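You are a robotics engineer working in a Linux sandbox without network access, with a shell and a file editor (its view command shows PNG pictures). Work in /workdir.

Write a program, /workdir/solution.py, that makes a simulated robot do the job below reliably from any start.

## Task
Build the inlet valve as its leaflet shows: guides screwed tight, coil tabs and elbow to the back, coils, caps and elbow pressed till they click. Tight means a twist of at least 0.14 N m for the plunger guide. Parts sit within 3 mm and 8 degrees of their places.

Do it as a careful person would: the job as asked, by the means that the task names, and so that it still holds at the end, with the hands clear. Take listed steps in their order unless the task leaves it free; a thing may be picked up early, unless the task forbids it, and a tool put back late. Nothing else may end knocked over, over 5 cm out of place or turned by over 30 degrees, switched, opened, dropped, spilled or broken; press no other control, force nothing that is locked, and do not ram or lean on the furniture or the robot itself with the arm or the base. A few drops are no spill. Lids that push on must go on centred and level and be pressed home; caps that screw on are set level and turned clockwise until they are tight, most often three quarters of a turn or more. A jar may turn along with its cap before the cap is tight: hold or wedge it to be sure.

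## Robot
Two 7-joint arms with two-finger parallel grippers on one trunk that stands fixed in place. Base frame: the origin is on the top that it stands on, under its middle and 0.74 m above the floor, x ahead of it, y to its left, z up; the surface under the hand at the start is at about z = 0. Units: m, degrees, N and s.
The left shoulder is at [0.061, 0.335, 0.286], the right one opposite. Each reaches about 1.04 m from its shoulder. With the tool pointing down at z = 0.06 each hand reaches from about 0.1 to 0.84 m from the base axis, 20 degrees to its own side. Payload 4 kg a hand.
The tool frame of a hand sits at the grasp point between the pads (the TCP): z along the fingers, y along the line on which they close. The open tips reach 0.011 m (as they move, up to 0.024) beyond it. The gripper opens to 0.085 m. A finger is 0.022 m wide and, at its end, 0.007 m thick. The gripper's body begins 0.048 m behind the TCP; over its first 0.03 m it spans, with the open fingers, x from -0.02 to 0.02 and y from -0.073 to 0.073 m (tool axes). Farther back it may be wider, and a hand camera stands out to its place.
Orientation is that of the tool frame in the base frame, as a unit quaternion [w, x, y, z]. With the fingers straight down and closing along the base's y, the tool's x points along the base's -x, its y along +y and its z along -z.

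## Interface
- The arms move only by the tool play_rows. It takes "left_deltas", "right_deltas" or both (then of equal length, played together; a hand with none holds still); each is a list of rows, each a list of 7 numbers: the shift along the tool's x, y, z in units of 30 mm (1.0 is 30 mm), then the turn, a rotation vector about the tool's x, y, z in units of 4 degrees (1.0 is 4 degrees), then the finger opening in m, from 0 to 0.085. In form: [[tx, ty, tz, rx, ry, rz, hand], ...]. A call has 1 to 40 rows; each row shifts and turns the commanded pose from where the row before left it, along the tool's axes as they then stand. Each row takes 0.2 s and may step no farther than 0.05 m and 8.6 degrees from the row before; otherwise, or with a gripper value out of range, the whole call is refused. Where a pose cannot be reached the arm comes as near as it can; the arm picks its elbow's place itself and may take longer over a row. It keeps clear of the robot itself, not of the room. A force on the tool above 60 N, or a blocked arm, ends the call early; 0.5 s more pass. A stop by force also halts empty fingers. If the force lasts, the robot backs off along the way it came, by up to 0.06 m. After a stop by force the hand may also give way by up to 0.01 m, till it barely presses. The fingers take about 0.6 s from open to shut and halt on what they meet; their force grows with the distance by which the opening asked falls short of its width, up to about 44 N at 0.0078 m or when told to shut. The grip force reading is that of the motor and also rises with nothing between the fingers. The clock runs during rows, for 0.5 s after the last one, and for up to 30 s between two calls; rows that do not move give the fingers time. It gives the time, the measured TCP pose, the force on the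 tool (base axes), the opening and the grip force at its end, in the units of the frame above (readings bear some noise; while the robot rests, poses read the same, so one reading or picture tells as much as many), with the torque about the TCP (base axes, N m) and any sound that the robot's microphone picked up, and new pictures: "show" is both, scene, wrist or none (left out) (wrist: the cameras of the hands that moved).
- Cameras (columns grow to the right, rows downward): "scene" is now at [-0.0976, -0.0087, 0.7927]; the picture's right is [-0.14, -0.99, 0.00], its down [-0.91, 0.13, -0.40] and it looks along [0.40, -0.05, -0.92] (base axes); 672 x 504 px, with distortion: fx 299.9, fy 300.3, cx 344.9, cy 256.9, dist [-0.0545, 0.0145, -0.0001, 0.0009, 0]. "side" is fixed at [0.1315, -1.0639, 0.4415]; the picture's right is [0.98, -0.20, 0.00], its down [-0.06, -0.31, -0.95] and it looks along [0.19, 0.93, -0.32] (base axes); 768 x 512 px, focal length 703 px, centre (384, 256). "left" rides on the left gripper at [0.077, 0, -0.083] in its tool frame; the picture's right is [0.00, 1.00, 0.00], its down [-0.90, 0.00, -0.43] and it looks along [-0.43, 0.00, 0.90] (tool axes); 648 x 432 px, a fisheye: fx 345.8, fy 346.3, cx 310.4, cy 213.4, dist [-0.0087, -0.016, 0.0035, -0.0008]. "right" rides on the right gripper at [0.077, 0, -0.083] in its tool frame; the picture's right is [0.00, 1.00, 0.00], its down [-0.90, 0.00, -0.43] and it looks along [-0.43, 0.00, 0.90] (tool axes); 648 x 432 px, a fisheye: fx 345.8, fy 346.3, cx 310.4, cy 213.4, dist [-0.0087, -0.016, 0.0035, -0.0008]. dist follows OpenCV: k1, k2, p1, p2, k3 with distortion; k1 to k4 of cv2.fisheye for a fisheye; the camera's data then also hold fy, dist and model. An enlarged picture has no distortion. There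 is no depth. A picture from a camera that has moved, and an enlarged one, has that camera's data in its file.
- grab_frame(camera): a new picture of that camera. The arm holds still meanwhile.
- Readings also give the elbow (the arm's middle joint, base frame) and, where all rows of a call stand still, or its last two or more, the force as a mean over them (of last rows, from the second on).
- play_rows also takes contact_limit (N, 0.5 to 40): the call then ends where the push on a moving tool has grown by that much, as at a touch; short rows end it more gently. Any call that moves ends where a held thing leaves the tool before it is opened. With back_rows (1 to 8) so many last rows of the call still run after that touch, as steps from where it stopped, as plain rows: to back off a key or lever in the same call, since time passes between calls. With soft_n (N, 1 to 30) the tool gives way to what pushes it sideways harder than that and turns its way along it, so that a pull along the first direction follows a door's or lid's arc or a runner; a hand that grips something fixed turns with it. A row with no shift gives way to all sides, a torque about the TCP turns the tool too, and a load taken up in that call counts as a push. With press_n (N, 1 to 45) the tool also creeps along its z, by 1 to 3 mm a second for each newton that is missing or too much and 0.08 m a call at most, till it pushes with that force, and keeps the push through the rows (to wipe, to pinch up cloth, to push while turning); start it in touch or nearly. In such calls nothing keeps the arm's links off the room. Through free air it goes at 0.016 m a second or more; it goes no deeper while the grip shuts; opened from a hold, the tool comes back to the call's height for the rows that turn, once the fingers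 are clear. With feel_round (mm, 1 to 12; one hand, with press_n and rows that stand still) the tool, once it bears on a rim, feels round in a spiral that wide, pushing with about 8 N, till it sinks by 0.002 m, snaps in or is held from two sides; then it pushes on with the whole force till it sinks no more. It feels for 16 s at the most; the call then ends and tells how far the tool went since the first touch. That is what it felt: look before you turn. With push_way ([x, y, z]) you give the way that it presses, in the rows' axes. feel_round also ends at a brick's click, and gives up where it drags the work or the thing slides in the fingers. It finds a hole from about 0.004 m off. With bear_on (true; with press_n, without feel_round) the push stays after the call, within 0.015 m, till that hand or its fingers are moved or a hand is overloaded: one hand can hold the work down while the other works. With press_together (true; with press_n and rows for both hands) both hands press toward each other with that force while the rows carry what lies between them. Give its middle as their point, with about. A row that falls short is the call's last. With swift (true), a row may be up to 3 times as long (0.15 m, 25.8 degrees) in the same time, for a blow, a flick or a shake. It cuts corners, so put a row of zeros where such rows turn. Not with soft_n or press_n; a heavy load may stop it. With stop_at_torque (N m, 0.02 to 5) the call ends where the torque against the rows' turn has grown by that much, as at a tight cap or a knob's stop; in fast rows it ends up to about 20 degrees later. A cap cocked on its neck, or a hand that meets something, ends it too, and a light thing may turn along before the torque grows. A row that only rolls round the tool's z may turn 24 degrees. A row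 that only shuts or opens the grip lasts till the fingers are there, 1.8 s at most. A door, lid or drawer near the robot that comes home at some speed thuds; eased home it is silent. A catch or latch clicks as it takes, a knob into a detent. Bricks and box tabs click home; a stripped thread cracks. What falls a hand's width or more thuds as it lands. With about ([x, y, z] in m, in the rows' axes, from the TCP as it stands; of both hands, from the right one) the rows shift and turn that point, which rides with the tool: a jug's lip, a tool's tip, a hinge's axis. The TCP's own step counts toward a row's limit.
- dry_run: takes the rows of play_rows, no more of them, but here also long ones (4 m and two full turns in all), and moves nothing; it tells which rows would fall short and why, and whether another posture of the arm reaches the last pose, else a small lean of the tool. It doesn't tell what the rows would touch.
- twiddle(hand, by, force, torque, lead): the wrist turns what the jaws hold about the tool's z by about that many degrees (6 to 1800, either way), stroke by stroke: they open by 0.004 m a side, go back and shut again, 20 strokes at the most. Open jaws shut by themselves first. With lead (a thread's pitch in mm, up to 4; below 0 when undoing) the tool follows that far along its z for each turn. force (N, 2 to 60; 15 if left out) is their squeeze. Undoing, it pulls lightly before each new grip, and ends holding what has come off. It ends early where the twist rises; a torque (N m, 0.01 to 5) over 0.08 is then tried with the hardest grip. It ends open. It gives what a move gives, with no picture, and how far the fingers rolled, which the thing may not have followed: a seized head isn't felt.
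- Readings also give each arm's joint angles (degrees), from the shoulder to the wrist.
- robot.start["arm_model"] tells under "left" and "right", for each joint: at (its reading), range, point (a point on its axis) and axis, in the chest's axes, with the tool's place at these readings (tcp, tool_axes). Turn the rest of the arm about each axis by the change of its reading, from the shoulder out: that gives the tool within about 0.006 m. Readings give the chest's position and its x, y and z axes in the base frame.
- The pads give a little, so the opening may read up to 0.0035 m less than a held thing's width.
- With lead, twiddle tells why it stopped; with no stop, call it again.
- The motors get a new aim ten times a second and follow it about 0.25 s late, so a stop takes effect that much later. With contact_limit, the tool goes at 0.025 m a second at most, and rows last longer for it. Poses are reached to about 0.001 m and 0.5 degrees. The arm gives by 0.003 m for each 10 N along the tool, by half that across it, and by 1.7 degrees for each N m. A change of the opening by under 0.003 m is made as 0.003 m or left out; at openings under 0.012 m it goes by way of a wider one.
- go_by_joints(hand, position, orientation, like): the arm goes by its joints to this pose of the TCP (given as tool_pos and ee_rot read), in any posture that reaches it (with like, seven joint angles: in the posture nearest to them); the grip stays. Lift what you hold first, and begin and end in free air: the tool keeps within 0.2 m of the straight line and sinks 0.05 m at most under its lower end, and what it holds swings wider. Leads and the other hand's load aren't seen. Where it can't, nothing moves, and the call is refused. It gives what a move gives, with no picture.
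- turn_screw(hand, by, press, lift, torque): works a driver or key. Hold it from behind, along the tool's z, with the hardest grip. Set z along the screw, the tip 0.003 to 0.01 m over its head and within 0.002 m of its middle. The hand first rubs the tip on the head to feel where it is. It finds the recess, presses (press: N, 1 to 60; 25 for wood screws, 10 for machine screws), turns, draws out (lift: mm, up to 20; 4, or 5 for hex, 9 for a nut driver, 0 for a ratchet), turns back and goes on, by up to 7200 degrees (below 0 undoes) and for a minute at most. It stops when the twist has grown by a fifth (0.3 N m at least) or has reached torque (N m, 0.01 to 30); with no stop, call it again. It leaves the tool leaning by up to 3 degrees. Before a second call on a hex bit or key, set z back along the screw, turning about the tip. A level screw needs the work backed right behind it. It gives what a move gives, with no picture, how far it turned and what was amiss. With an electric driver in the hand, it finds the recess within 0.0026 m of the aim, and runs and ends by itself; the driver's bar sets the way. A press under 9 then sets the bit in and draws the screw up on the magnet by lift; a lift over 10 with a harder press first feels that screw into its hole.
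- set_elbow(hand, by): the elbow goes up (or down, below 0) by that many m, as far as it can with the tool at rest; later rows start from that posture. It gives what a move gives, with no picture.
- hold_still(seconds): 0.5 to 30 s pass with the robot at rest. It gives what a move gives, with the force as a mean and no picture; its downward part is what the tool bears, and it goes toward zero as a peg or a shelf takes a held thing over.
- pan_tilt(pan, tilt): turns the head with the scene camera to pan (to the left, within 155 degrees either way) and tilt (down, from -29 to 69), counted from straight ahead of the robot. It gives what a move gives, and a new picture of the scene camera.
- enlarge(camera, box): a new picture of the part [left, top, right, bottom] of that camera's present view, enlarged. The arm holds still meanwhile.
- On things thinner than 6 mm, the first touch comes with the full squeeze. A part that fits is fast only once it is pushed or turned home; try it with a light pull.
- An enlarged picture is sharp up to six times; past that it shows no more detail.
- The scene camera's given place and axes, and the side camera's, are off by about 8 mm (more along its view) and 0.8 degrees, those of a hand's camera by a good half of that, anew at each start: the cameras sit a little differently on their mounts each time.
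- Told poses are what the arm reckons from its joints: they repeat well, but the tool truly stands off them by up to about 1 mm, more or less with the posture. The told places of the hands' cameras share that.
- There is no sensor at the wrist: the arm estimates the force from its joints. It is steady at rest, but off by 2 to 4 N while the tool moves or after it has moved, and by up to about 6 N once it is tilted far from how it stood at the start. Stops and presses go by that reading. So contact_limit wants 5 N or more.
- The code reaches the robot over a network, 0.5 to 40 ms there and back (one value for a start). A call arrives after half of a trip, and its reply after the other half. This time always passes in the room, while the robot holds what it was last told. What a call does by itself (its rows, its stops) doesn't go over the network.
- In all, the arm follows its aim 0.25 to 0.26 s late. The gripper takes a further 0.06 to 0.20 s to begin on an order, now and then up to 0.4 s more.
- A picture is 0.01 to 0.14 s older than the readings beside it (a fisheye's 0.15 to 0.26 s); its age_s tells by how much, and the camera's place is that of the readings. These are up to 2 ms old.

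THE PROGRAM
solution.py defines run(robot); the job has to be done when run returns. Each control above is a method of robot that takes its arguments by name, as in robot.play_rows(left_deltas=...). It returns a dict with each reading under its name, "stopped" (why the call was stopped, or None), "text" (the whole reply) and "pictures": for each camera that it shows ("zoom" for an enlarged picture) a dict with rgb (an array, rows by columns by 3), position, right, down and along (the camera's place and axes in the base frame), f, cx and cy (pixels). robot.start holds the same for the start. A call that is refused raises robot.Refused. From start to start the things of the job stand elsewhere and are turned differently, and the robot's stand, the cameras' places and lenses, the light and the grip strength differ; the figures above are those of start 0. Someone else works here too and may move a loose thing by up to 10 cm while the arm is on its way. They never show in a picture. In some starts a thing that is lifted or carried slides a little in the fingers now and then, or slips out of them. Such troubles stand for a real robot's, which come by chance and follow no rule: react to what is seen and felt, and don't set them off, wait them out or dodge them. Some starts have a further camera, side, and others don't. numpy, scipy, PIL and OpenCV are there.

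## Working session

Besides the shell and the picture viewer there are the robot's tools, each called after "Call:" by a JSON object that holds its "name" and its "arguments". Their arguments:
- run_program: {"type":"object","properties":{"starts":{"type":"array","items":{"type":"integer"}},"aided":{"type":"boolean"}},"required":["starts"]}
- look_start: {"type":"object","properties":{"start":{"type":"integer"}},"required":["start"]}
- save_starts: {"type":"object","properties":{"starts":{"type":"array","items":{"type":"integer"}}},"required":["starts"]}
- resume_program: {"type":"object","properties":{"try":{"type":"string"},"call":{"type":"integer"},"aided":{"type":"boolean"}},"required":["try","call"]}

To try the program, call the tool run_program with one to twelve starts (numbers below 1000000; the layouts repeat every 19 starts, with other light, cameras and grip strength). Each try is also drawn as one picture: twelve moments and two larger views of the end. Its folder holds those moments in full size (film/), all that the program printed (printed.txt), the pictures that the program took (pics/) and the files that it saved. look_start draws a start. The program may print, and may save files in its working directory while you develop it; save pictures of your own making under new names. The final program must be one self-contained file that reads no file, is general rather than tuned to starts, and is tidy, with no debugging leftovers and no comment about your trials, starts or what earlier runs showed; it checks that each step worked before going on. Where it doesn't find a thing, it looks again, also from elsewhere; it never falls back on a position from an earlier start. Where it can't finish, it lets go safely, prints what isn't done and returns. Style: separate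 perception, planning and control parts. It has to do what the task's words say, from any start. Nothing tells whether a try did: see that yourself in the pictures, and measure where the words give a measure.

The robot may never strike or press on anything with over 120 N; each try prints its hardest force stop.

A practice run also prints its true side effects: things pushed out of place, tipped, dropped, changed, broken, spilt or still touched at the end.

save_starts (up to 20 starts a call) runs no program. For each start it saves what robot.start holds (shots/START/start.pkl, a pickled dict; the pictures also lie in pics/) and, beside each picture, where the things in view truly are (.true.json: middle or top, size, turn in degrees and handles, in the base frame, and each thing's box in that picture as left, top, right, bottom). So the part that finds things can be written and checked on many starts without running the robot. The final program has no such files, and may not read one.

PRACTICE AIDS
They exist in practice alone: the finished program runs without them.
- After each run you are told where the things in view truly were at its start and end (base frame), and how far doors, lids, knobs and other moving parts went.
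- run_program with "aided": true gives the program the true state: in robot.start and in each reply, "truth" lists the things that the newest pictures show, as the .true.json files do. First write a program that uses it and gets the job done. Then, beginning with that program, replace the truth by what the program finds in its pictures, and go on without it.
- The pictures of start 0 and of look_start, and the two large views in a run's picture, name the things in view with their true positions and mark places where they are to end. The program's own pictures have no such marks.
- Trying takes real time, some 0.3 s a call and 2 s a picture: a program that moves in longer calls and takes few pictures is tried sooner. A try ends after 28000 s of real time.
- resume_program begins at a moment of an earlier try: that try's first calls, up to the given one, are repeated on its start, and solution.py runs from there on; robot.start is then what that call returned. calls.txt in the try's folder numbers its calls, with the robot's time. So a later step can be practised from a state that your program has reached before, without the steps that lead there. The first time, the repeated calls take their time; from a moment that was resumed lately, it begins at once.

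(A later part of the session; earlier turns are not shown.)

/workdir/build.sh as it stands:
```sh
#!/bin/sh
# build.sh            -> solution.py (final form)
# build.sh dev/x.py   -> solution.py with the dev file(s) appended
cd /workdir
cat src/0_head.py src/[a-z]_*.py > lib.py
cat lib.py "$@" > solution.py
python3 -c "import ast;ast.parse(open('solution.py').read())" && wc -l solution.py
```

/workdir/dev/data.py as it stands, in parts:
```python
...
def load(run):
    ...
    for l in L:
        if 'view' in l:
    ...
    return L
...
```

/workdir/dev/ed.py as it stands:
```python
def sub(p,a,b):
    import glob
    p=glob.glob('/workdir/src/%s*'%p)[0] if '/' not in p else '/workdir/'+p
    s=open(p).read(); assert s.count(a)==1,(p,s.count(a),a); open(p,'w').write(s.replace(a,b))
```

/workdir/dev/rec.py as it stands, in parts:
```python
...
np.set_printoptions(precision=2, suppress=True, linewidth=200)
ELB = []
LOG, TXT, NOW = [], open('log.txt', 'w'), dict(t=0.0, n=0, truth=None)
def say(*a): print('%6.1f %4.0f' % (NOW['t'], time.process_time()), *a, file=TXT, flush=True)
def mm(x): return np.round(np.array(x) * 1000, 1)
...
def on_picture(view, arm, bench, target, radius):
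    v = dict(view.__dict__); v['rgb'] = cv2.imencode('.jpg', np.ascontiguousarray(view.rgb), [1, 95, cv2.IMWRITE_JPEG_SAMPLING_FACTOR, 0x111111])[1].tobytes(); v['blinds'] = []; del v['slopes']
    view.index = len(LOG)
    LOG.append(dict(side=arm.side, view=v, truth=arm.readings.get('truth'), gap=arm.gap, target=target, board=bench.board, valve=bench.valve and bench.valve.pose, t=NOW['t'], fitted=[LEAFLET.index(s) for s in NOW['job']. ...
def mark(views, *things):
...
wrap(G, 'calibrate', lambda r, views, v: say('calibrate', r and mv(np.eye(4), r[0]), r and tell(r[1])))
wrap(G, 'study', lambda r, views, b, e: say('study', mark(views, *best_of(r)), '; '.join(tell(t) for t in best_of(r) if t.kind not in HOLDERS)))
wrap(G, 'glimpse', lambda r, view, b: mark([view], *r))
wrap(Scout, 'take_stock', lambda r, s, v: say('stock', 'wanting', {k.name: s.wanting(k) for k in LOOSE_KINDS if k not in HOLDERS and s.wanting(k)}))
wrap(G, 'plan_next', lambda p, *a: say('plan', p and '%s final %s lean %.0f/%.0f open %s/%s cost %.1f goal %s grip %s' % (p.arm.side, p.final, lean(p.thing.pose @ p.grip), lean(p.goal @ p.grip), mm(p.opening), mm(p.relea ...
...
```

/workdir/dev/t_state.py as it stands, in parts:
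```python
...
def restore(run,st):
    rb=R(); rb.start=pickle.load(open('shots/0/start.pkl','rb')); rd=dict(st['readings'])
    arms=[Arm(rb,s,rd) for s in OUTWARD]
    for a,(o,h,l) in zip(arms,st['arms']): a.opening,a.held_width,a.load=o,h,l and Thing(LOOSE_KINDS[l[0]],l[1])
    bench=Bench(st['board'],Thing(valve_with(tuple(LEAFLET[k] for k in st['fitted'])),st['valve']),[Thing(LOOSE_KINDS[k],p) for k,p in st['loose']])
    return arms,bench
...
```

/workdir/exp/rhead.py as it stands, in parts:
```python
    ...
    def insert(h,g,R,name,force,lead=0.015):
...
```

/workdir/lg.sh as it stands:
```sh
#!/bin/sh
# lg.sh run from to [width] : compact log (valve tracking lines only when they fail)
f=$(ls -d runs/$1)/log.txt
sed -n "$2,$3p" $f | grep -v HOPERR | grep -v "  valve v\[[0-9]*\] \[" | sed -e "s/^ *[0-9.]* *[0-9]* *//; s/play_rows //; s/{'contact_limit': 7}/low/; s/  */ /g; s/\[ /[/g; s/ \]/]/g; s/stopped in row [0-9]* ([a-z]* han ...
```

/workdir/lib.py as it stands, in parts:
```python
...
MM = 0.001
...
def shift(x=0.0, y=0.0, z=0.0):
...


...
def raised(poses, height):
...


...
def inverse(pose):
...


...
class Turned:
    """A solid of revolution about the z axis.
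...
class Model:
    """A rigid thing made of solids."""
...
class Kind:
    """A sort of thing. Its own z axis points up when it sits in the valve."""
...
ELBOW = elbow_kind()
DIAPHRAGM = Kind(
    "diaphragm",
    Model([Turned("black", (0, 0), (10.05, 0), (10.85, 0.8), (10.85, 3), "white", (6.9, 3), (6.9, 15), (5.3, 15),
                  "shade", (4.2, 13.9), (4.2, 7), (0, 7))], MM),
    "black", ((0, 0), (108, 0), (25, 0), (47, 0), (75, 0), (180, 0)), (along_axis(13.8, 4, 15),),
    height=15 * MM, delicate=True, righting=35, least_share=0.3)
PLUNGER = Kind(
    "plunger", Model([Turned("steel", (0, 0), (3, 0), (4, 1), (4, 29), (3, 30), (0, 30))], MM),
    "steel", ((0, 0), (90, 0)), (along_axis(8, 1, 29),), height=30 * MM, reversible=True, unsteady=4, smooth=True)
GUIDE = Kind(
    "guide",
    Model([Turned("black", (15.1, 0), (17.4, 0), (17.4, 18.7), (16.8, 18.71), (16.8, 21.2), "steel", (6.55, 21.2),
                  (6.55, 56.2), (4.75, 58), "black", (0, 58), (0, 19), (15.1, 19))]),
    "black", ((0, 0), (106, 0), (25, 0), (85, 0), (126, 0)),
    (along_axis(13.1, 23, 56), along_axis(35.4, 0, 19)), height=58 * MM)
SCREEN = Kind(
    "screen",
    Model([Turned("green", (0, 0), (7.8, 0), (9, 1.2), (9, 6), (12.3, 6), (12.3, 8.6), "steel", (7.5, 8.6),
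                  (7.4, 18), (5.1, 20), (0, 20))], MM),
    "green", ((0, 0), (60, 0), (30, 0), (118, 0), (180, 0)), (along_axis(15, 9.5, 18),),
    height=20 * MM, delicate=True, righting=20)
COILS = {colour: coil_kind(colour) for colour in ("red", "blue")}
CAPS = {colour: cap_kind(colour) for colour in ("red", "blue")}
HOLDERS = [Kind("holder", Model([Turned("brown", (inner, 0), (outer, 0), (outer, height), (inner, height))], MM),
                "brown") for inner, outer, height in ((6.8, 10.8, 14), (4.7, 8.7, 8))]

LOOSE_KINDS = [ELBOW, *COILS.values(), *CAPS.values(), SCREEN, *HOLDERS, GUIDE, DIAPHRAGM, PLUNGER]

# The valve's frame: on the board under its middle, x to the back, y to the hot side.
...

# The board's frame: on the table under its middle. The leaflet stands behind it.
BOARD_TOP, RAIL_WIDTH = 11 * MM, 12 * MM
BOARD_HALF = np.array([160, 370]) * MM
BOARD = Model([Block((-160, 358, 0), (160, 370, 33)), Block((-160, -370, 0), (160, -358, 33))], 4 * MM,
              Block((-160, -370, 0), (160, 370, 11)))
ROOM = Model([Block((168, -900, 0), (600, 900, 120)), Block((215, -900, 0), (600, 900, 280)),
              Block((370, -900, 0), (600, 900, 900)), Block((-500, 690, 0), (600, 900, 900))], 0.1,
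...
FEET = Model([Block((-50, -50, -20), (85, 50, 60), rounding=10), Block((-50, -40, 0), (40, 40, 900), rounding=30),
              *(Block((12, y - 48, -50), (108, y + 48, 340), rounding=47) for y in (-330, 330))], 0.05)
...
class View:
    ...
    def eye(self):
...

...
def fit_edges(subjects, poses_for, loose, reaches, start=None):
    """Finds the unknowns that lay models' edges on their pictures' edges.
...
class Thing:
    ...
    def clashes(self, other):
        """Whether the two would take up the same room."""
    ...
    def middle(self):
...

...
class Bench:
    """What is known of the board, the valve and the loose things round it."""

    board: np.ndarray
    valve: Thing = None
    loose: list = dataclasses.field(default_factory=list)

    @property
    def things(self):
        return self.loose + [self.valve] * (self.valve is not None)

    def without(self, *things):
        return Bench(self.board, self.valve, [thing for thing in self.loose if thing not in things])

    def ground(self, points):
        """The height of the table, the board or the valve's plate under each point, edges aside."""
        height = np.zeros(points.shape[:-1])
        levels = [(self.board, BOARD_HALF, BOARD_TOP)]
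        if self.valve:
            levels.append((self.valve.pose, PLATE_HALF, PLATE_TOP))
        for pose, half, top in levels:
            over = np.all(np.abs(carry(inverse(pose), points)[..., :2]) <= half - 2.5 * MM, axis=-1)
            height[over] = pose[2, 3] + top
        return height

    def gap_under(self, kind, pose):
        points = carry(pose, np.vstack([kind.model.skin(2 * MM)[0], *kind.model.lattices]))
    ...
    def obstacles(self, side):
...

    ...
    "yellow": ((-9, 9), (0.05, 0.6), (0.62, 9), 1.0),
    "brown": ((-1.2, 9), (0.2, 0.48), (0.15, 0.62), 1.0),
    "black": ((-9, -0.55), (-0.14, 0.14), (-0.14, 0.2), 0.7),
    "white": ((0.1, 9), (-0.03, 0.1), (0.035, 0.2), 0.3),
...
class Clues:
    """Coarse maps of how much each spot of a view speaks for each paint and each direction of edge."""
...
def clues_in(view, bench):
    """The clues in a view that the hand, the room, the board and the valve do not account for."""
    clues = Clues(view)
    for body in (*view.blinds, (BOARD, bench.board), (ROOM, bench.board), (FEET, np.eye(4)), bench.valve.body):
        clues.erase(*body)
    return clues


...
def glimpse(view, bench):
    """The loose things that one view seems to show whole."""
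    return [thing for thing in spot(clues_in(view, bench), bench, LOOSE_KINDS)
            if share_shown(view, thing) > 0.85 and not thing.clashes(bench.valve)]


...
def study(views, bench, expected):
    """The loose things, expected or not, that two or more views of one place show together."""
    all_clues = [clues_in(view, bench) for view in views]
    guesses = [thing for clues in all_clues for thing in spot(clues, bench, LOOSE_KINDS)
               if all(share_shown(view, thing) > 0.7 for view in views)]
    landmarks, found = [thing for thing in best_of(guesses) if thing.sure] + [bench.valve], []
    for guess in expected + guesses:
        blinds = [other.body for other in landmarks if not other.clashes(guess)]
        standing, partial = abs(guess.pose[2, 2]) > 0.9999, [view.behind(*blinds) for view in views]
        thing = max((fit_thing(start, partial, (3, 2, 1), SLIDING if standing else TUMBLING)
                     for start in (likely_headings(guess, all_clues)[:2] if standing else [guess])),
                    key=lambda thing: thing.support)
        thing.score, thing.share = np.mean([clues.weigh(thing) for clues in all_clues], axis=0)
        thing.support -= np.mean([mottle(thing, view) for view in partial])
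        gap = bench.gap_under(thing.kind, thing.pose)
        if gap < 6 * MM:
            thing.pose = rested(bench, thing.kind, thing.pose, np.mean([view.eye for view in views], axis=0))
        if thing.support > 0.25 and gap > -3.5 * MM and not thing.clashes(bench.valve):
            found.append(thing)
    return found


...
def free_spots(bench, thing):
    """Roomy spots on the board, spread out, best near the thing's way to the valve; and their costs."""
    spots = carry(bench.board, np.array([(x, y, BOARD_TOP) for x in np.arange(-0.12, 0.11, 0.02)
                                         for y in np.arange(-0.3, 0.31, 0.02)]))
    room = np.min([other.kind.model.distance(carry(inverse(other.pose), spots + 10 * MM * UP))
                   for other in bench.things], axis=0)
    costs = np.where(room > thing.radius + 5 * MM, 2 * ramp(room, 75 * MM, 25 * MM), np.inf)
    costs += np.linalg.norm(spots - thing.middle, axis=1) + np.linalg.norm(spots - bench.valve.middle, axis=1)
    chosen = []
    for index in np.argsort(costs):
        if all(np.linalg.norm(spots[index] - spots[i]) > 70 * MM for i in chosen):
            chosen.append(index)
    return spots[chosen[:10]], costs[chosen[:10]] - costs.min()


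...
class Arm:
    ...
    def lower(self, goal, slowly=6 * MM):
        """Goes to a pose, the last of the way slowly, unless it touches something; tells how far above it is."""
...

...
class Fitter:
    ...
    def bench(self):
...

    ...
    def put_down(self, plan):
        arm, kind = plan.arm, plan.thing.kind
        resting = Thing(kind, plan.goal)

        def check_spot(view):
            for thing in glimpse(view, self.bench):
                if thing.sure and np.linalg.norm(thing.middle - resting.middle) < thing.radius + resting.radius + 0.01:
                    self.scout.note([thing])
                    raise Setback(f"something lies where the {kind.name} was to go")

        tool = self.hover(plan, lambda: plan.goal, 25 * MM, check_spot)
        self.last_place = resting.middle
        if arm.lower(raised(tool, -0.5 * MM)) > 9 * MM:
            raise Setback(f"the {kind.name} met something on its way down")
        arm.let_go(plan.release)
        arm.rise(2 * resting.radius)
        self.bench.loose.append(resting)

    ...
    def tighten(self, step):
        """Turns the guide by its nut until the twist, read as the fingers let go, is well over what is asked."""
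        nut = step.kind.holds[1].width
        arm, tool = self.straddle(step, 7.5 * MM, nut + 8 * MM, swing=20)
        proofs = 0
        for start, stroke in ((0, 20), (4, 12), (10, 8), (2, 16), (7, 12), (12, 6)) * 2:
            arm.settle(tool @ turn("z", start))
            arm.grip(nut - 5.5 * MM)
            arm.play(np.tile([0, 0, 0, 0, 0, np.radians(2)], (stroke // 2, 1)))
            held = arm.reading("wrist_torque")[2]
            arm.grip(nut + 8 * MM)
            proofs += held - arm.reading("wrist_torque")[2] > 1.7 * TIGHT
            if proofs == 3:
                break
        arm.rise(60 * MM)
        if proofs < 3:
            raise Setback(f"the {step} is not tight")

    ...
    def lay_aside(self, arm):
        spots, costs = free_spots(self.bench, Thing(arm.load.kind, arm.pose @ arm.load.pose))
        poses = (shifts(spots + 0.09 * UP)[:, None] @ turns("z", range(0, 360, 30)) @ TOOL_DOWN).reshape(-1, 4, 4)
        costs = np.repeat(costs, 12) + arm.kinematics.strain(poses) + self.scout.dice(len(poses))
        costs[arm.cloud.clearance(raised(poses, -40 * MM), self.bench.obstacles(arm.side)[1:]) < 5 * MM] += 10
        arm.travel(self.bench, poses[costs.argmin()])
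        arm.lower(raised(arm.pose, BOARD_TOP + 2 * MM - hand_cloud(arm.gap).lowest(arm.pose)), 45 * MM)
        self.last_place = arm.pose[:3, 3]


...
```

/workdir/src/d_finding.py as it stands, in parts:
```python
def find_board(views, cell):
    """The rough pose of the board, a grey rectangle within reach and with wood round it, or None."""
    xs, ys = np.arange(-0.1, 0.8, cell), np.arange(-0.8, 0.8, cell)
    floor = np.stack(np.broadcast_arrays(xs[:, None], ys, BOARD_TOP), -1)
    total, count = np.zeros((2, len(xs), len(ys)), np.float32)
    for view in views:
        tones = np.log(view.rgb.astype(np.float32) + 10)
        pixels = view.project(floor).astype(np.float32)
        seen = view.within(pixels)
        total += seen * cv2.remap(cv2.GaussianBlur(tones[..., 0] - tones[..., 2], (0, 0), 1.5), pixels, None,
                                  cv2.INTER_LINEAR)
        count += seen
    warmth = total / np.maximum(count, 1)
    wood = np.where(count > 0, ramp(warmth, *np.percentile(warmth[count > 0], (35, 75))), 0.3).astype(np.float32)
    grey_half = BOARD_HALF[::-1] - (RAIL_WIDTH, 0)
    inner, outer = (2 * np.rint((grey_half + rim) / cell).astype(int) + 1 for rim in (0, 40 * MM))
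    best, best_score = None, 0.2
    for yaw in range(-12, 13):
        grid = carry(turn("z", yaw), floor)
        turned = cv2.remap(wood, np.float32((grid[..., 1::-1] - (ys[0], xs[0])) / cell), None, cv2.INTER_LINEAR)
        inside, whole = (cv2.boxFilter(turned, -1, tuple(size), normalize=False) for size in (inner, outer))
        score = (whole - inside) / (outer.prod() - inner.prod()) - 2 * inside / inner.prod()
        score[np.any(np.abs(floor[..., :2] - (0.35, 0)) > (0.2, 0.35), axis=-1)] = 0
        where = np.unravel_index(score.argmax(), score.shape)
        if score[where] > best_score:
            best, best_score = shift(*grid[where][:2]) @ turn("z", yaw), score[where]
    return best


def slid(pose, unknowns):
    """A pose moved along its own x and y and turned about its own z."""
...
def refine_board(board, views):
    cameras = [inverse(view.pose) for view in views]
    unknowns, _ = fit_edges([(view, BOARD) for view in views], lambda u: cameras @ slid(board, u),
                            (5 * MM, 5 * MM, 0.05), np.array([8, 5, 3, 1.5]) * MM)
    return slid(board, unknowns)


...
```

```bash
cd /workdir; grep -n "grip 43.4" runs/028_start111/log.txt | head -20 | cut -c1-20 | tr '\n' ' '; n=$(grep -n "grip 43.4" runs/028_start111/log.txt | sed -n 5p | cut -d: -f1); ./lg.sh 028_start111 $((n-8)) $((n+26)) 170;  ./lg.sh 027_start105 186 232 150
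```

```text
169: 802.0   57   gr 174: 818.5   57   gr 176: 826.1   57   gr 178: 833.6   57   gr 220:1038.0   64   gr 225:1054.4   65   gr 227:1060.4   65   gr 229:1067.0   65   gr 231:1075.7   65   gr 233:1082.0   65   gr 235:1086.5   65   gr 237:1094.7   65   gr 239:1103.2   65   gr 241:1109.6   65   gr 243:1117.4   65   gr #511 l low [285.4 -15.8 105.8] F [-1 0.5 2.] Tz 0.36 w 22.1 g 0.0 
lower [-0.6 -0.2 0.3 -0.2 0.2 -0.]
grip 10.1 -> 13.3 g 15.3 F [-0.6 0.3 1.6] Tz 0.36 dT 0.00
#513 l {press_n: 6, stop_at_torque: 0.3} [285.2 -13.5 105.6] F [-1.7 5.6 6.] Tz 0.33 w 13.3 g 21.2 
SWIVEL left twiddle [-15 51 -69 109 56 62 167.] [375.8 254 553.]
#514 l twiddle {by: 1260, force: 20, torque: 0.15, lead: 1.5} [285.7 -15.4 102.5] F [-0.3 -0.3 0.6] Tz 0.42 w 20.0 g 0.1 rolled 950.0
#515 l twiddle {by: 1260, force: 20, torque: 0.15, lead: 1.5} [285.5 -15.6 102.6] F [-0.5 0.5 1.] Tz 0.21 w 20.0 g 0.1 STOP the twist at the wrist rose to the torque aske
grip 25.1 -> 24.7 g 0.0 F [-0.4 0.6 1.] Tz 0.19 dT 0.02
grip 43.4 -> 43.9 g 0.1 F [-2.5 -1.1 1.] Tz 0.09 dT -0.03
#524 l low [286.2 -14.5 78.7] F [0.2 -1.6 -0.2] Tz 0.23 w 43.9 g 0.1 
lower [0.1 -0.1 -0.4 -0.1 -0.1 0.2]
grip 29.9 -> 35.9 g 25.0 F [-0.5 0.7 0.] Tz 0.25 dT -0.01
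grip 43.4 -> 43.7 g 0.0 F [-1 -0.9 0.7] Tz 0.27 dT 0.40
grip 29.9 -> 35.9 g 24.5 F [-2.2 -0.2 2.1] Tz 0.38 dT 0.00
grip 43.4 -> 44.5 g 0.0 F [-1.3 -1.4 1.2] Tz 0.24 dT -0.15
grip 29.9 -> 35.6 g 25.0 F [-0.4 -1.2 1.8] Tz 0.13 dT -0.09
grip 43.4 -> 43.9 g 0.1 F [0.5 0.4 0.3] Tz 0.19 dT 0.10
grip 29.9 -> 35.9 g 25.2 F [-1.1 0.2 0.3] Tz 0.22 dT -0.01
grip 43.4 -> 43.9 g 0.0 F [-1.2 0 1.7] Tz 0.24 dT 0.16
grip 29.9 -> 35.9 g 24.8 F [-2.2 -0.4 1.5] Tz 0.3 dT -0.11
grip 43.4 -> 43.7 g 0.0 F [-1.1 0.2 2.2] Tz 0.27 dT 0.27
grip 29.9 -> 35.9 g 25.1 F [-1 -0.4 0.6] Tz 0.08 dT -0.02
grip 43.4 -> 43.9 g 0.1 F [-2.3 -1.3 1.8] Tz 0.24 dT 0.16
grip 29.9 -> 35.9 g 24.7 F [-0.5 -0.1 2.2] Tz 0.56 dT -0.38
grip 43.4 -> 43.7 g 0.0 F [0.2 -0.1 3.2] Tz 0.35 dT 0.17
grip 29.9 -> 35.9 g 25.5 F [2.6 0.9 4.2] Tz 0.06 dT 0.04
grip 43.4 -> 43.9 g 0.0 F [-1.5 -0.1 2.4] Tz 0.29 dT 0.14
grip 29.9 -> 35.6 g 24.0 F [0.8 -1.3 1.4] Tz 0.23 dT 0.04
grip 43.4 -> 43.9 g 0.0 F [-1 0 0.7] Tz 0.33 dT 0.13
grip 29.9 -> 35.9 g 24.9 F [1.4 0.8 0.4] Tz 0.43 dT -0.21
grip 43.4 -> 43.9 g 0.0 F [-1.2 0 1.] Tz 0.11 dT 0.24
seated v[89, 90] guide@[286.8 -15.2 78.3] sup 0.45 sh 0.40 TRUE [287 -14 78.] tilt 0 yaw -23.0
SWIVEL left twiddle [-15 27 -39 126 28 36 48.] [241 290.1 664.1]
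#474 l twiddle {by: 1260, force: 20, torque: 0.15, lead: 1.5} [286 104.4 103.5] F [-0.6 1.1 0.] Tz -0.25 w 19.4 g 0.0 STOP the twist at the wrist rose
grip 25.1 -> 24.8 g 0.1 F [-0.5 1.1 0.1] Tz -0.26
grip 43.4 -> 43.6 g 0.0 F [0.1 2.1 -1.2] Tz -0.09
#484 l low [287 103.8 77.9] F [-0.7 1.3 -0.2] Tz -0.1 w 43.6 g 0.2 
lower [0.3 0.3 0.3 0.1 -0.1 -0.2]
grip 29.9 -> 36.0 g 34.9 F [-1.6 1.1 0.7] Tz -0.14
grip 43.4 -> 43.9 g 0.0 F [0.6 0.1 -0.8] Tz -0.08
grip 29.9 -> 36.0 g 34.1 F [-1.1 0 -0.3] Tz -0.08
grip 43.4 -> 43.6 g 0.0 F [0.2 1.3 -1.8] Tz -0.01
grip 29.9 -> 36.0 g 30.6 F [-0.5 0.2 -0.8] Tz -0.15
grip 43.4 -> 43.6 g 0.1 F [-0.9 1.2 -0.9] Tz -0.06
grip 29.9 -> 35.6 g 34.2 F [0 0.5 -0.3] Tz -0.12
grip 43.4 -> 43.2 g 0.0 F [-0.5 0.7 -2.] Tz -0.06
grip 29.9 -> 36.0 g 34.0 F [0.8 -0.2 -1.6] Tz -0.14
grip 43.4 -> 43.2 g 0.0 F [-0.3 1.3 -1.4] Tz -0.05
grip 29.9 -> 36.0 g 34.5 F [-4.2 -0.3 -0.3] Tz -0.17
grip 43.4 -> 43.2 g 0.1 F [0.3 0 0.4] Tz -0.16
grip 29.9 -> 35.6 g 28.4 F [-1.4 1.2 1.7] Tz -0.04
grip 43.4 -> 43.2 g 0.0 F [-0.3 2.5 -0.9] Tz -0.09
grip 29.9 -> 36.0 g 34.4 F [-0.4 0.8 -1.1] Tz -0.41
grip 43.4 -> 43.6 g 0.1 F [-1.5 0.4 -0.4] Tz -0.32
grip 29.9 -> 36.0 g 30.9 F [-2.1 -0.8 -0.8] Tz -0.2
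grip 43.4 -> 43.6 g 0.0 F [0.1 0.1 -0.9] Tz -0.17
grip 29.9 -> 35.6 g 33.9 F [-3.6 -1 1.8] Tz -0.16
grip 43.4 -> 43.2 g 0.1 F [0.5 1.1 -0.1] Tz -0.16
grip 29.9 -> 36.0 g 34.3 F [-2.6 -0.6 0.8] Tz -0.18
grip 43.4 -> 43.2 g 0.0 F [-1.1 1.4 0.4] Tz 0.04
grip 29.9 -> 36.0 g 34.1 F [-1 -2.1 -0.7] Tz -0.18
grip 43.4 -> 43.6 g 0.2 F [-0.5 2.3 -1.4] Tz -0.2
!!! SETBACK the guide (red seat) is not tight call 555
=== DO guide (red seat) attempt 1 call 556 MB 290
seated v[83, 84] guide@[285.7 104.6 77.7] tilt 0 hd 1 sup 0.52 sh 0.45 TRUE [286 105 78.] tilt 0 yaw 119.0
misfit [0.3 0.4] [0.3 0.]
grip 22.1 -> 22.3 g 0.1 F [-0.9 1.1 -1.1] Tz 0.14
#569 l low [287 103.9 105.2] F [-0.9 -0.2 -0.7] Tz -0.04 w 22.3 g 0.1 
lower [-0.1 0.4 0.4 -0.1 -0.2 -0.4]
grip 10.1 -> 13.3 g 18.9 F [-4.6 2.8 1.4] Tz -0.09
#571 l {press_n: 6, stop_at_torque: 0.3} [287.7 102.7 103.] F [-0.8 2 3.7] Tz -0.37 w 13.3 g 19.2 
#572 l twiddle {by: 1260, force: 20, torque: 0.15, lead: 1.5} [287.5 102.8 102.8] F [-1.7 1.3 -0.7] Tz -0.19 w 19.4 g 0.1 STOP the twist at the wrist 
grip 25.1 -> 24.8 g 0.1 F [-1.7 1.3 -0.7] Tz -0.18
grip 43.4 -> 43.6 g 0.1 F [-0.2 0.2 0.2] Tz 0.03
```

```bash
cd /workdir; ./lg.sh 027_start105 180 187 220; echo ...;  ./lg.sh 027_start105 226 250 220; echo; ./lg.sh 027_start99 238 252 220 | grep -v "^grip"; ./lg.sh 027_start99 252 312 200 | grep -v "^lower"; python3 - <<'E'
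import pickle
for run in ('027_start105','027_start99','028_start111'):
    L=pickle.load(open(f'runs/{run}/log.pkl','rb'))
    last=None
    for e in L:
        g=sorted((t['centre'][1],t['centre'][2],t['yaw']) for t in e['truth'] or [] if 'guide' in t['name'] and 0.07<t['centre'][2]<0.086 and t['tilt']<3)
        if g and g!=last: print(run,e['t'],g)
        last=g or last
E
```

```text
#470 l low [286.5 104.7 107.6] F [0.1 2.1 -1.2] Tz 0.06 w 22.0 g 0.0 
lower [0.3 0.1 -1.1 0.4 0.2 0.]
grip 10.1 -> 13.3 g 18.7 F [-0.2 1.4 -1.1] Tz 0.07
#472 l {press_n: 6, stop_at_torque: 0.3} [286.8 103.7 107.] F [0.2 1.2 6.7] Tz -0.07 w 13.0 g 19.2 
SWIVEL left twiddle [5 48 -78 125 59 59 168.] [369.2 366.1 570.]
#473 l twiddle {by: 1260, force: 20, torque: 0.15, lead: 1.5} [285.7 104.2 103.5] F [0 1 -0.1] Tz -0.06 w 19.4 g 0.1 rolled 960.0
SWIVEL left twiddle [-15 27 -39 126 28 36 48.] [241 290.1 664.1]
#474 l twiddle {by: 1260, force: 20, torque: 0.15, lead: 1.5} [286 104.4 103.5] F [-0.6 1.1 0.] Tz -0.25 w 19.4 g 0.0 STOP the twist at the wrist rose to the torque asked for rolled 21.0
...
lower [-0.1 0.4 0.4 -0.1 -0.2 -0.4]
grip 10.1 -> 13.3 g 18.9 F [-4.6 2.8 1.4] Tz -0.09
#571 l {press_n: 6, stop_at_torque: 0.3} [287.7 102.7 103.] F [-0.8 2 3.7] Tz -0.37 w 13.3 g 19.2 
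#572 l twiddle {by: 1260, force: 20, torque: 0.15, lead: 1.5} [287.5 102.8 102.8] F [-1.7 1.3 -0.7] Tz -0.19 w 19.4 g 0.1 STOP the twist at the wrist rose to the torque asked for rolled 2.0
grip 25.1 -> 24.8 g 0.1 F [-1.7 1.3 -0.7] Tz -0.18
grip 43.4 -> 43.6 g 0.1 F [-0.2 0.2 0.2] Tz 0.03
#581 l low [286.2 104.5 78.5] F [-0.6 0.8 0.9] Tz -0.17 w 43.6 g 0.0 
lower [-0 0.2 -0.5 0.1 -0 -0.2]
grip 29.9 -> 34.9 g 24.6 F [-1 -0.1 2.7] Tz 0.01
grip 43.4 -> 43.6 g 0.1 F [-0.9 -1.5 0.9] Tz -0.21
grip 29.9 -> 34.9 g 28.3 F [-0.2 2.3 3.2] Tz -0.03
grip 43.4 -> 43.9 g 0.0 F [-1.2 0.8 0.7] Tz -0.26
grip 29.9 -> 35.6 g 29.1 F [-2.6 0.5 0.6] Tz -0.14
grip 43.4 -> 43.9 g 0.1 F [-1.1 0.6 -0.1] Tz -0.18
seated v[87, 88] guide@[286.2 104.2 78.] tilt 0 hd 1 sup 0.59 sh 0.51 TRUE [286 105 78.] tilt 0 yaw 119.0
misfit [0.3 0.2] [0.4 0.]
=== DO guide (blue seat) attempt 0 call 605 MB 290
study v[89, 90] guide@[142.7 1.2 13.8] tilt 106 hd -60 sup 0.54 sh 0.37
plan left final False lean 4/4 open 29.1/29.1 cost 6.5 goal [315.9 -114.8 32.7] grip [-17.6 0.2 35.2] TRUE [143 1 14.] tilt 106 yaw -158.0
grip 29.1 -> 28.8 g 0.0 F [-0.4 1.5 -0.8] Tz -0.16
hoverfit v[91] [0.8 -0 0.] 0.55 was 0.54
#618 l low [137.7 10.2 29.8] F [-1.3 0.5 -0.5] Tz -0.23 w 28.8 g 0.0 

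#599 r low [284.9 -115.5 106.2] F [-1 -1.1 1.1] Tz 0.17 w 22.0 g 0.1 
lower [0.2 -0.1 0.1 0 0.1 -0.]
#601 r {press_n: 6, stop_at_torque: 0.3} [284.4 -116.4 105.4] F [-2.9 -3.4 6.2] Tz 0.15 w 12.7 g 18.5 
SWIVEL right twiddle [93 36 -72 130 48 49 175.] [55.1 -77 621.9]
#602 r twiddle {by: 1260, force: 20, torque: 0.15, lead: 1.5} [284.3 -116.5 102.] F [-0.7 -0.9 -0.1] Tz 0.13 w 20.0 g 0.0 rolled 960.0
#603 r twiddle {by: 1260, force: 20, torque: 0.15, lead: 1.5} [284.4 -116.8 102.] F [0.4 -0.2 0.6] Tz 0.01 w 19.6 g 0.1 STOP the twist at the wrist rose to the torque asked for rolled 12.0
#611 r low [284.8 -115.8 78.2] F [-0.7 -1.5 0.2] Tz -0.09 w 43.6 g 0.0 
lower [0 -0.1 -0.4 0.4 -0.1 0.4]
grip 29.9 -> 36.0 g 26.9 F [-2 -1.2 0.4] Tz 0.02
grip 43.4 -> 43.6 g 0.1 F [-1.8 -0.2 0.7] Tz -0.04
grip 29.9 -> 35.6 g 27.2 F [-2.8 1 0.8] Tz 0.13
grip 43.4 -> 43.9 g 0.2 F [-1.5 -1.2 0.7] Tz 0.06
grip 29.9 -> 36.0 g 27.5 F [-0.2 -1.1 0.5] Tz 0.0
grip 43.4 -> 43.6 g 0.1 F [-0.6 -1.3 -0.1] Tz 0.05
grip 29.9 -> 35.6 g 26.5 F [0.9 -1.6 1.1] Tz 0.01
grip 43.4 -> 43.6 g 0.0 F [-0.9 -0.8 -1.] Tz -0.11
grip 29.9 -> 36.0 g 27.5 F [-0.3 -0.6 0.7] Tz -0.08
grip 43.4 -> 43.6 g 0.0 F [-0.8 -0.5 -0.4] Tz 0.1
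grip 29.9 -> 36.0 g 28.7 F [-0.7 -1.8 0.5] Tz 0.04
grip 43.4 -> 43.6 g 0.1 F [0 -0.1 0.] Tz 0.08
grip 29.9 -> 35.6 g 25.3 F [-2.6 -1.3 2.3] Tz 0.02
grip 43.4 -> 43.6 g 0.1 F [-0.7 0.6 0.3] Tz -0.06
grip 29.9 -> 35.6 g 26.1 F [-0.8 -0.7 0.1] Tz -0.11
grip 43.4 -> 43.9 g 0.1 F [-0.4 -1.7 -0.9] Tz 0.14
grip 29.9 -> 36.0 g 26.5 F [-2.2 -0.3 1.4] Tz 0.01
grip 43.4 -> 43.6 g 0.1 F [-0.6 -0.4 -0.2] Tz -0.14
grip 29.9 -> 35.6 g 26.4 F [-1.4 0.4 -0.9] Tz -0.14
grip 43.4 -> 43.6 g 0.1 F [-0.6 -0.5 -0.1] Tz -0.03
grip 29.9 -> 36.0 g 27.8 F [-2.3 0.3 0.5] Tz 0.0
grip 43.4 -> 43.6 g 0.1 F [-0.8 -0.5 -0.2] Tz 0.03
grip 29.9 -> 36.0 g 28.6 F [-1.1 0 1.] Tz -0.06
grip 43.4 -> 43.6 g 0.0 F [-0.8 -0.9 -0.6] Tz 0.12
!!! SETBACK the guide (blue seat) is not tight call 682
=== DO guide (blue seat) attempt 1 call 683 MB 429
seated v[96, 97] guide@[284.6 -115.7 78.4] tilt 0 hd -2 sup 0.60 sh 0.52 TRUE [283 -117 78.] tilt 0 yaw -47.0
misfit [0.3 0.6] [0.4 0.]
grip 22.1 -> 21.6 g 0.1 F [-1.1 -0.7 -0.7] Tz 0.09
#696 r low [285.2 -115.2 106.7] F [-0.8 -1.5 1.5] Tz -0.09 w 21.6 g 0.0 
grip 10.1 -> 12.7 g 17.8 F [-1.7 -4.5 1.4] Tz -0.11
#698 r {press_n: 6, stop_at_torque: 0.3} [284.6 -117.6 105.8] F [-1.8 -2 -0.6] Tz 0.01 w 12.7 g 18.1 STOP the torque grew by the amount asked; th 
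#699 r twiddle {by: 1260, force: 20, torque: 0.15, lead: 1.5} [284.4 -117.5 105.7] F [-0.9 -0.4 -0.2] Tz -0.12 w 19.6 g 0.1 STOP the twist at the wrist rose to the torque asked for rolled 0.0
grip 25.1 -> 24.8 g 0.0 F [-1 -0.4 -0.3] Tz -0.13
grip 43.4 -> 43.6 g 0.0 F [-0.5 -1.2 0.1] Tz 0.08
#709 r low [284.6 -115.6 77.] F [-0.2 -1.1 0.7] Tz 0.05 w 43.6 g 0.1 
grip 29.9 -> 35.6 g 27.9 F [1 -2.6 0.4] Tz -0.12
grip 43.4 -> 44.5 g 0.0 F [-0.3 -0.7 0.3] Tz 0.04
grip 29.9 -> 36.0 g 25.7 F [-0.1 -0.7 0.1] Tz -0.02
grip 43.4 -> 43.6 g 0.0 F [-1.7 -0.6 0.2] Tz -0.05
grip 29.9 -> 35.6 g 27.9 F [0.3 -0.5 -0.2] Tz 0.06
grip 43.4 -> 43.2 g 0.0 F [-1.1 -1.4 -0.5] Tz 0.01
grip 29.9 -> 36.0 g 26.3 F [0 -0.2 -0.6] Tz 0.0
grip 43.4 -> 43.2 g 0.0 F [-1 0.4 -0.5] Tz -0.02
grip 29.9 -> 36.0 g 26.9 F [-0.9 -1.4 -0.7] Tz -0.11
grip 43.4 -> 43.2 g 0.1 F [-1.3 -0.9 0.] Tz -0.07
seated v[100, 101] guide@[284.8 -115.6 78.3] tilt 0 hd -2 sup 0.58 sh 0.52 TRUE [283 -117 78.] tilt 0 yaw -47.0
misfit [0.2 0.4] [0.2 0.]
=== DO red coil (red seat) attempt 0 call 745 MB 429
study v[102, 103] red coil@[151.1 -215.9 16.] tilt 0 hd -151 sup 0.77 sh 0.56
plan left final True lean 0/0 open 48.0/48.0 cost 0.9 goal [287.2 -47.7 70.2] grip [0 0 30.9] TRUE [150 -217 16.] tilt 0 yaw 119.0
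grip 48.0 -> 48.0 g 0.1 F [-1 0.6 -2.1] Tz 0.01
027_start105 792.2 [(0.105, 0.083, 119.0)]
027_start105 799.5 [(0.104, 0.083, 119.0)]
027_start105 901.5 [(0.105, 0.078, 132.0)]
027_start105 996.5 [(0.105, 0.078, 119.0)]
027_start105 1036.7 [(0.105, 0.078, 123.0)]
027_start105 1069.1 [(0.105, 0.078, 119.0)]
027_start105 1416.2 [(0.037, 0.083, 42.0), (0.105, 0.078, 120.0)]
027_start105 1528.6 [(0.037, 0.078, 53.0), (0.105, 0.078, 120.0)]
027_start105 1565.9 [(0.037, 0.078, 41.0), (0.105, 0.078, 120.0)]
027_start105 1679.6 [(0.037, 0.078, 41.0), (0.105, 0.078, 119.0)]
027_start105 1883.8 [(0.037, 0.078, 41.0), (0.105, 0.078, 120.0)]
027_start105 2116.9 [(0.036, 0.078, 42.0), (0.104, 0.078, 120.0)]
027_start99 797.1 [(-0.049, 0.083, -153.0)]
027_start99 910.2 [(-0.049, 0.078, -149.0)]
027_start99 965.8 [(-0.049, 0.078, -153.0)]
027_start99 1110.0 [(-0.117, 0.083, -46.0), (-0.049, 0.078, -153.0)]
027_start99 1219.3 [(-0.117, 0.078, -40.0), (-0.049, 0.078, -153.0)]
027_start99 1316.1 [(-0.117, 0.078, -47.0), (-0.049, 0.078, -153.0)]
028_start111 692.6 [(0.054, 0.083, 112.0)]
028_start111 806.5 [(0.054, 0.078, 123.0)]
028_start111 837.6 [(0.054, 0.078, 111.0)]
028_start111 930.2 [(-0.014, 0.083, -23.0), (0.054, 0.078, 111.0)]
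028_start111 1040.2 [(-0.014, 0.078, -19.0), (0.054, 0.078, 111.0)]
028_start111 1122.6 [(-0.014, 0.078, -23.0), (0.054, 0.078, 111.0)]
```

```bash
cd /workdir; python3 - <<'E'
import sys,glob,pickle; sys.path.insert(0,'.')
from lib import *
np.set_printoptions(precision=1,suppress=True)
P={}
for f in sorted(glob.glob('runs/02[4-8]*/log.pkl')):
    try: L=pickle.load(open(f,'rb'))
    except Exception: continue
    T=[t for e in L[:20] for t in (e['truth'] or []) if 'board' in t['name']]
    if not T: continue
    c=np.array(T[0]['centre'][:2])
    for e in L:
        for k,p in e['fits']:
            if k in (6,7):
                q=(p[:2,3]-c)*1000; P.setdefault((k,tuple(np.rint(q/25+.3).astype(int))),[]).append((*q,p[2,3]*1000,int(f.split('start')[1].split('/')[0])%19))
for k,v in P.items():
    if len(v)>8: v=np.array(v); print(k[0],len(v),np.median(v[:,:3],0),v[:,:2].std(0),sorted(set(v[:,3].astype(int).tolist())))
E
```

```text
7 517 [-50.3 185.3  11. ] [1.2 1.5] [0, 1, 2, 3, 4, 5, 6, 7, 8, 9, 10, 11, 12, 13, 14, 15, 16, 17]
7 451 [-115.2 -124.6   11. ] [1.1 1.3] [0, 1, 2, 3, 4, 5, 6, 7, 8, 9, 10, 11, 12, 13, 14, 15, 16, 17]
6 326 [ 20.  140.4  11. ] [1.1 1.3] [0, 1, 2, 3, 4, 5, 6, 8, 9, 10, 11, 12, 13, 14, 15, 16, 17]
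```

```bash
cd /workdir; python3 - <<'E'
import sys,re,glob; sys.path.insert(0,'dev')
from ed import sub
sub('b_cat','''HOLDERS = [Kind("holder", Model([Turned("brown", (inner, 0), (outer, 0), (outer, height), (inner, height))], MM),
                "brown") for inner, outer, height in ((6.8, 10.8, 14), (4.7, 8.7, 8))]

LOOSE_KINDS = [ELBOW, *COILS.values(), *CAPS.values(), SCREEN, *HOLDERS, GUIDE, DIAPHRAGM, PLUNGER]
''','''LOOSE_KINDS = [ELBOW, *COILS.values(), *CAPS.values(), SCREEN, GUIDE, DIAPHRAGM, PLUNGER]
''')
sub('b_cat','''# The board's frame: on the table under its middle. The leaflet stands behind it.
''','''# The board's frame: on the table under its middle. It has two rails and three ring holders; the leaflet stands behind it.
''')
sub('b_cat','''ROOM = Model(''','''HOLDERS = [(Kind("holder", Model([Turned((bore, 0), (bore + 4, 0), (bore + 4, height), (bore, height))], MM), "plain"),
            shift(x * MM, y * MM, BOARD_TOP))
           for bore, height, x, y in ((6.8, 14, 20, 140), (4.7, 8, -50, 185), (4.7, 8, -115, -125))]
ROOM = Model(''')
sub('d_spot','''    "brown": ((-1.2, 9), (0.2, 0.48), (0.15, 0.62), 1.0),
''','')
sub('d_bench','''    loose: list = dataclasses.field(default_factory=list)

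    @property
    def things(self):
        return self.loose + [self.valve] * (self.valve is not None)

    def without(self, *things):
        return Bench(self.board, self.valve, [thing for thing in self.loose if thing not in things])
''','''    loose: list = dataclasses.field(default_factory=list)
    shunned: list = dataclasses.field(default_factory=list)     # spots where a part could not be put down

    @property
    def fixed(self):
        return [Thing(kind, self.board @ place) for kind, place in HOLDERS] + [self.valve] * (self.valve is not None)

    @property
    def things(self):
        return self.loose + self.fixed

    def without(self, *things):
        return dataclasses.replace(self, loose=[thing for thing in self.loose if thing not in things])
''')
sub('d_stud','''    """The clues in a view that the hand, the room, the board and the valve do not account for."""
    clues = Clues(view)
    for body in (*view.blinds, (BOARD, bench.board), (ROOM, bench.board), (FEET, np.eye(4)), bench.valve.body):
''','''    """The clues in a view that the robot, the room, the board and the valve do not account for."""
    clues = Clues(view)
    for body in (*view.blinds, *bench.fixtures, (FEET, np.eye(4)), *(thing.body for thing in bench.fixed)):
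''')
sub('d_stud','''> 0.85 and not thing.clashes(bench.valve)]''','''> 0.85 and not any(map(thing.clashes, bench.fixed))]''')
sub('d_stud','''if thing.sure] + [bench.valve], []''','''if thing.sure] + bench.fixed, []''')
sub('d_stud','''gap > -3.5 * MM and not thing.clashes(bench.valve):''','''gap > -3.5 * MM and not any(map(thing.clashes, bench.fixed)):''')
sub('d_find','''    best, best_score = None, 0.2
''','''    best, best_score = None, 0.35
''')
sub('d_find','''    cameras = [inverse(view.pose) for view in views]
    unknowns, _ = fit_edges([(view, BOARD) for view in views], lambda u: cameras @ slid(board, u),
                            (5 * MM, 5 * MM, 0.05), np.array([8, 5, 3, 1.5]) * MM)
    return slid(board, unknowns)
''','''    """The board fitted to the views. A rail's two edges look alike, so the fit is begun from either side too."""
    places = [np.eye(4), *(place for _, place in HOLDERS)]
    subjects = [(view, model) for view in views for model in (BOARD, *(kind.model for kind, _ in HOLDERS))]
    cameras = np.array([inverse(view.pose) for view in views])

    def poses_for(unknowns):
        return (cameras[:, None] @ slid(board, unknowns) @ places).reshape(-1, 4, 4)

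    fits = [fit_edges(subjects, poses_for, (10 * MM, 10 * MM, 0.05), np.array([8, 5, 3, 1.5]) * MM, (0, y, 0))
            for y in (0, -RAIL_WIDTH, RAIL_WIDTH)]
    return slid(board, max(fits, key=lambda fit: fit[1].sum())[0])
''')
sub('f_plans','''    costs += np.linalg.norm(spots - thing.middle, axis=1) + np.linalg.norm(spots - bench.valve.middle, axis=1)
''','''    costs += np.linalg.norm(spots - thing.middle, axis=1) + np.linalg.norm(spots - bench.valve.middle, axis=1)
    for place in bench.shunned:
        costs += 5 * (np.linalg.norm((spots - place)[:, :2], axis=1) < 50 * MM)
''')
sub('i_hand','''        if arm.lower(raised(tool, -0.5 * MM)) > 9 * MM:
''','''        if arm.lower(raised(tool, -0.5 * MM)) > 9 * MM:
            self.bench.shunned.append(resting.middle)
''')
sub('i_hand','''        for start, stroke in ((0, 20), (4, 12), (10, 8), (2, 16), (7, 12), (12, 6)) * 2:
''','''        for start, stroke in ((0, 20), (0, 14), (7, 10), (0, 8), (3, 8), (11, 8), (0, 6), (5, 8)) * 2:
''')
sub('i_hand','''        """Turns the guide by its nut until the twist, read as the fingers let go, is well over what is asked."""
''','''        """Turns the guide by its nut until the twist, read as the fingers let go, is well over what is asked.

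        The pads slip over the nut's ribs, so the strokes end at different places on them.
        """
''')
sub('i_hand','''self.bench.obstacles(arm.side)[1:]) < 5 * MM] += 10''','''self.bench.obstacles(arm.side)[1:]) < 5 * MM] += 10''')
# dev scripts keep the old numbering of kinds
for f in ('rec','sv','t_state','zv','s_plunger'):
    p=f'dev/{f}.py'; s=open(p).read()
    s=s.replace('LOOSE_KINDS.index','KINDS.index').replace('LOOSE_KINDS[','KINDS[').replace(' if t.kind not in HOLDERS','').replace('k not in HOLDERS and ','')
    if f=='rec': s=s.replace('ELB = []\n','ELB = []\nKINDS = LOOSE_KINDS[:6] + [h[0] for h in HOLDERS[:2]] + LOOSE_KINDS[6:]\n')
    open(p,'w').write(s)
open('dev/data.py','a').write('KINDS = LOOSE_KINDS[:6] + [h[0] for h in HOLDERS[:2]] + LOOSE_KINDS[6:]\n')
E
sh build.sh dev/rec.py; cat dev/t_plan.py dev/t_route.py
```

```text
2603 solution.py
import sys; sys.path.insert(0,'dev')
from data import *
class R: pass
KINDS=[VALVE,ELBOW,*COILS.values(),*CAPS.values(),SCREEN,*HOLDERS,GUIDE,DIAPHRAGM,PLUNGER]
rows=pickle.load(open('dev/spots.pkl','rb'))
rb=R(); rb.start=pickle.load(open('shots/0/start.pkl','rb')); rd=dict(rb.start)
arms=[Arm(rb,s,rd) for s in ('left','right')]
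def desc(p,th): return '%s%.0f/%.0f%s c%.1f'%(p.arm.side[0],lean(p.thing.pose@p.grip),lean(p.goal@p.grip),'' if p.opening-p.width>.012 else ' o%.0f'%((p.opening-p.width)*1e3),p.cost)
for r in sys.argv[1:] or RUNS:
    T=load(r)[0]['truth']; b=[t for t in T if 'board' in t['name']][0]['centre']; bench=Bench(shift(b[0],b[1])); bench.valve=Thing(VALVE,true_pose([t for t in T if t['name']=='valve body'][0]))
    for t in T:
        if t['name'] in NAMES and t['name']!='valve body':
            c=[x for x in rows if x['run']==r and x['ok'] and x['tc']==t['centre'] and x['kind']!='holder']
            bench.loose.append(Thing(NAMES[t['name']],true_pose(t) if t['tilt']==0 else max(c,key=lambda x:x['sup']*x['score'])['pose']))
    for h,k in (((.019,.139),0),((-.114,-.123),1),((-.052,.186),0)): bench.loose.append(Thing(HOLDERS[k],shift(b[0]+h[0],b[1]+h[1],.011)))
    out=[]; t0=time.time(); dice=np.zeros
    for i,step in enumerate(LEAFLET):
        bench.valve.kind=valve_with(tuple(LEAFLET[:i])); th=[t for t in bench.loose if t.kind is step.kind][0]; s=step.kind.name[:6]+'(%.0f) '%th.tilt
        for k in range(4):
            p=plan_next(arms,bench,th,step,dice,2+k)
            if not p: s+='FAIL %s'%th.middle.round(3); break
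            if p.final: s+=desc(p,th); break
            s+='stage '+desc(p,th)+' -> '; th.pose=p.goal if abs(Thing(th.kind,p.goal).tilt-35)>1 else shift(*p.goal[:2,3],.011)
        bench.loose.remove(th)
        if not p or p.cost>3.2 or s.count('stage')>(th.kind is GUIDE) or lean(th.pose@p.grip)>4 or any(float(x.split()[0])>6.5 for x in s.split(' c')[1:] if x[0].isdigit()): out.append(s)
    print(r,round(time.time()-t0,1),' | '.join(out))
import sys; sys.path.insert(0,'dev')
from data import *
class R: pass
rb=R(); rb.start=pickle.load(open('shots/0/start.pkl','rb')); rd=dict(rb.start)
from collections import Counter
for side in OUTWARD:
  arm=Arm(rb,side,rd); K=arm.kinematics
  bench=Bench(shift(.341,0)); bench.valve=Thing(valve_with(tuple(LEAFLET[:7])),shift(.271,0,.011))
  rng=np.random.default_rng(0); P=[]
  while len(P)<300:
    p=shift(rng.uniform(.1,.47),rng.uniform(-.3,.4)*OUTWARD[side],rng.uniform(.06,.12))@turn('z',rng.uniform(0,360))@turn('y',rng.uniform(0,70))@turn('z',rng.choice([0,180]))@TOOL_DOWN
    if K.strain(p)<1.5 and arm.cloud.clearance(p[None],bench.obstacles(side))[0]>.003: P.append(p)
  t=time.time(); fails=0; lens=[]; used=[]; big=[]
  for a,b in zip(P,P[1:]):
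    for floor in (0.075, 0.1, 0.135, 0.18, 0.22):
        a=raised(a,max(0,floor-arm.cloud.lowest(a)))
        rd[side+'_tool_pos']=a[:3,3]; rd[side+'_ee_rot']=np.roll(Rotation.from_matrix(a[:3,:3]).as_quat(),1); q=K.postures(a); q=q[K.awkwardness(q).argmin()]; rd[side+'_joint angles']=q*K.signs
        w=next(routes(arm,bench,[b],floor,floor>.12,.003),None)
        if w: lens.append(len(w)); used.append(floor); big.append(np.abs(np.diff([q,*w],axis=0)).max()); 
        if w and not np.isfinite(K.awkwardness(np.array(w))).all(): print('awk',np.array(w).round()[~np.isfinite(K.awkwardness(np.array(w)))][0])
        if w: break
    else: fails+=1; print('fail',a[:3,3],b[:3,3],q.round(),K.postures(b).round())
  print(fails,np.percentile(lens,(50,90,100)),np.percentile(big,(50,90,100)),Counter(used).most_common(),(time.time()-t)/300)
```

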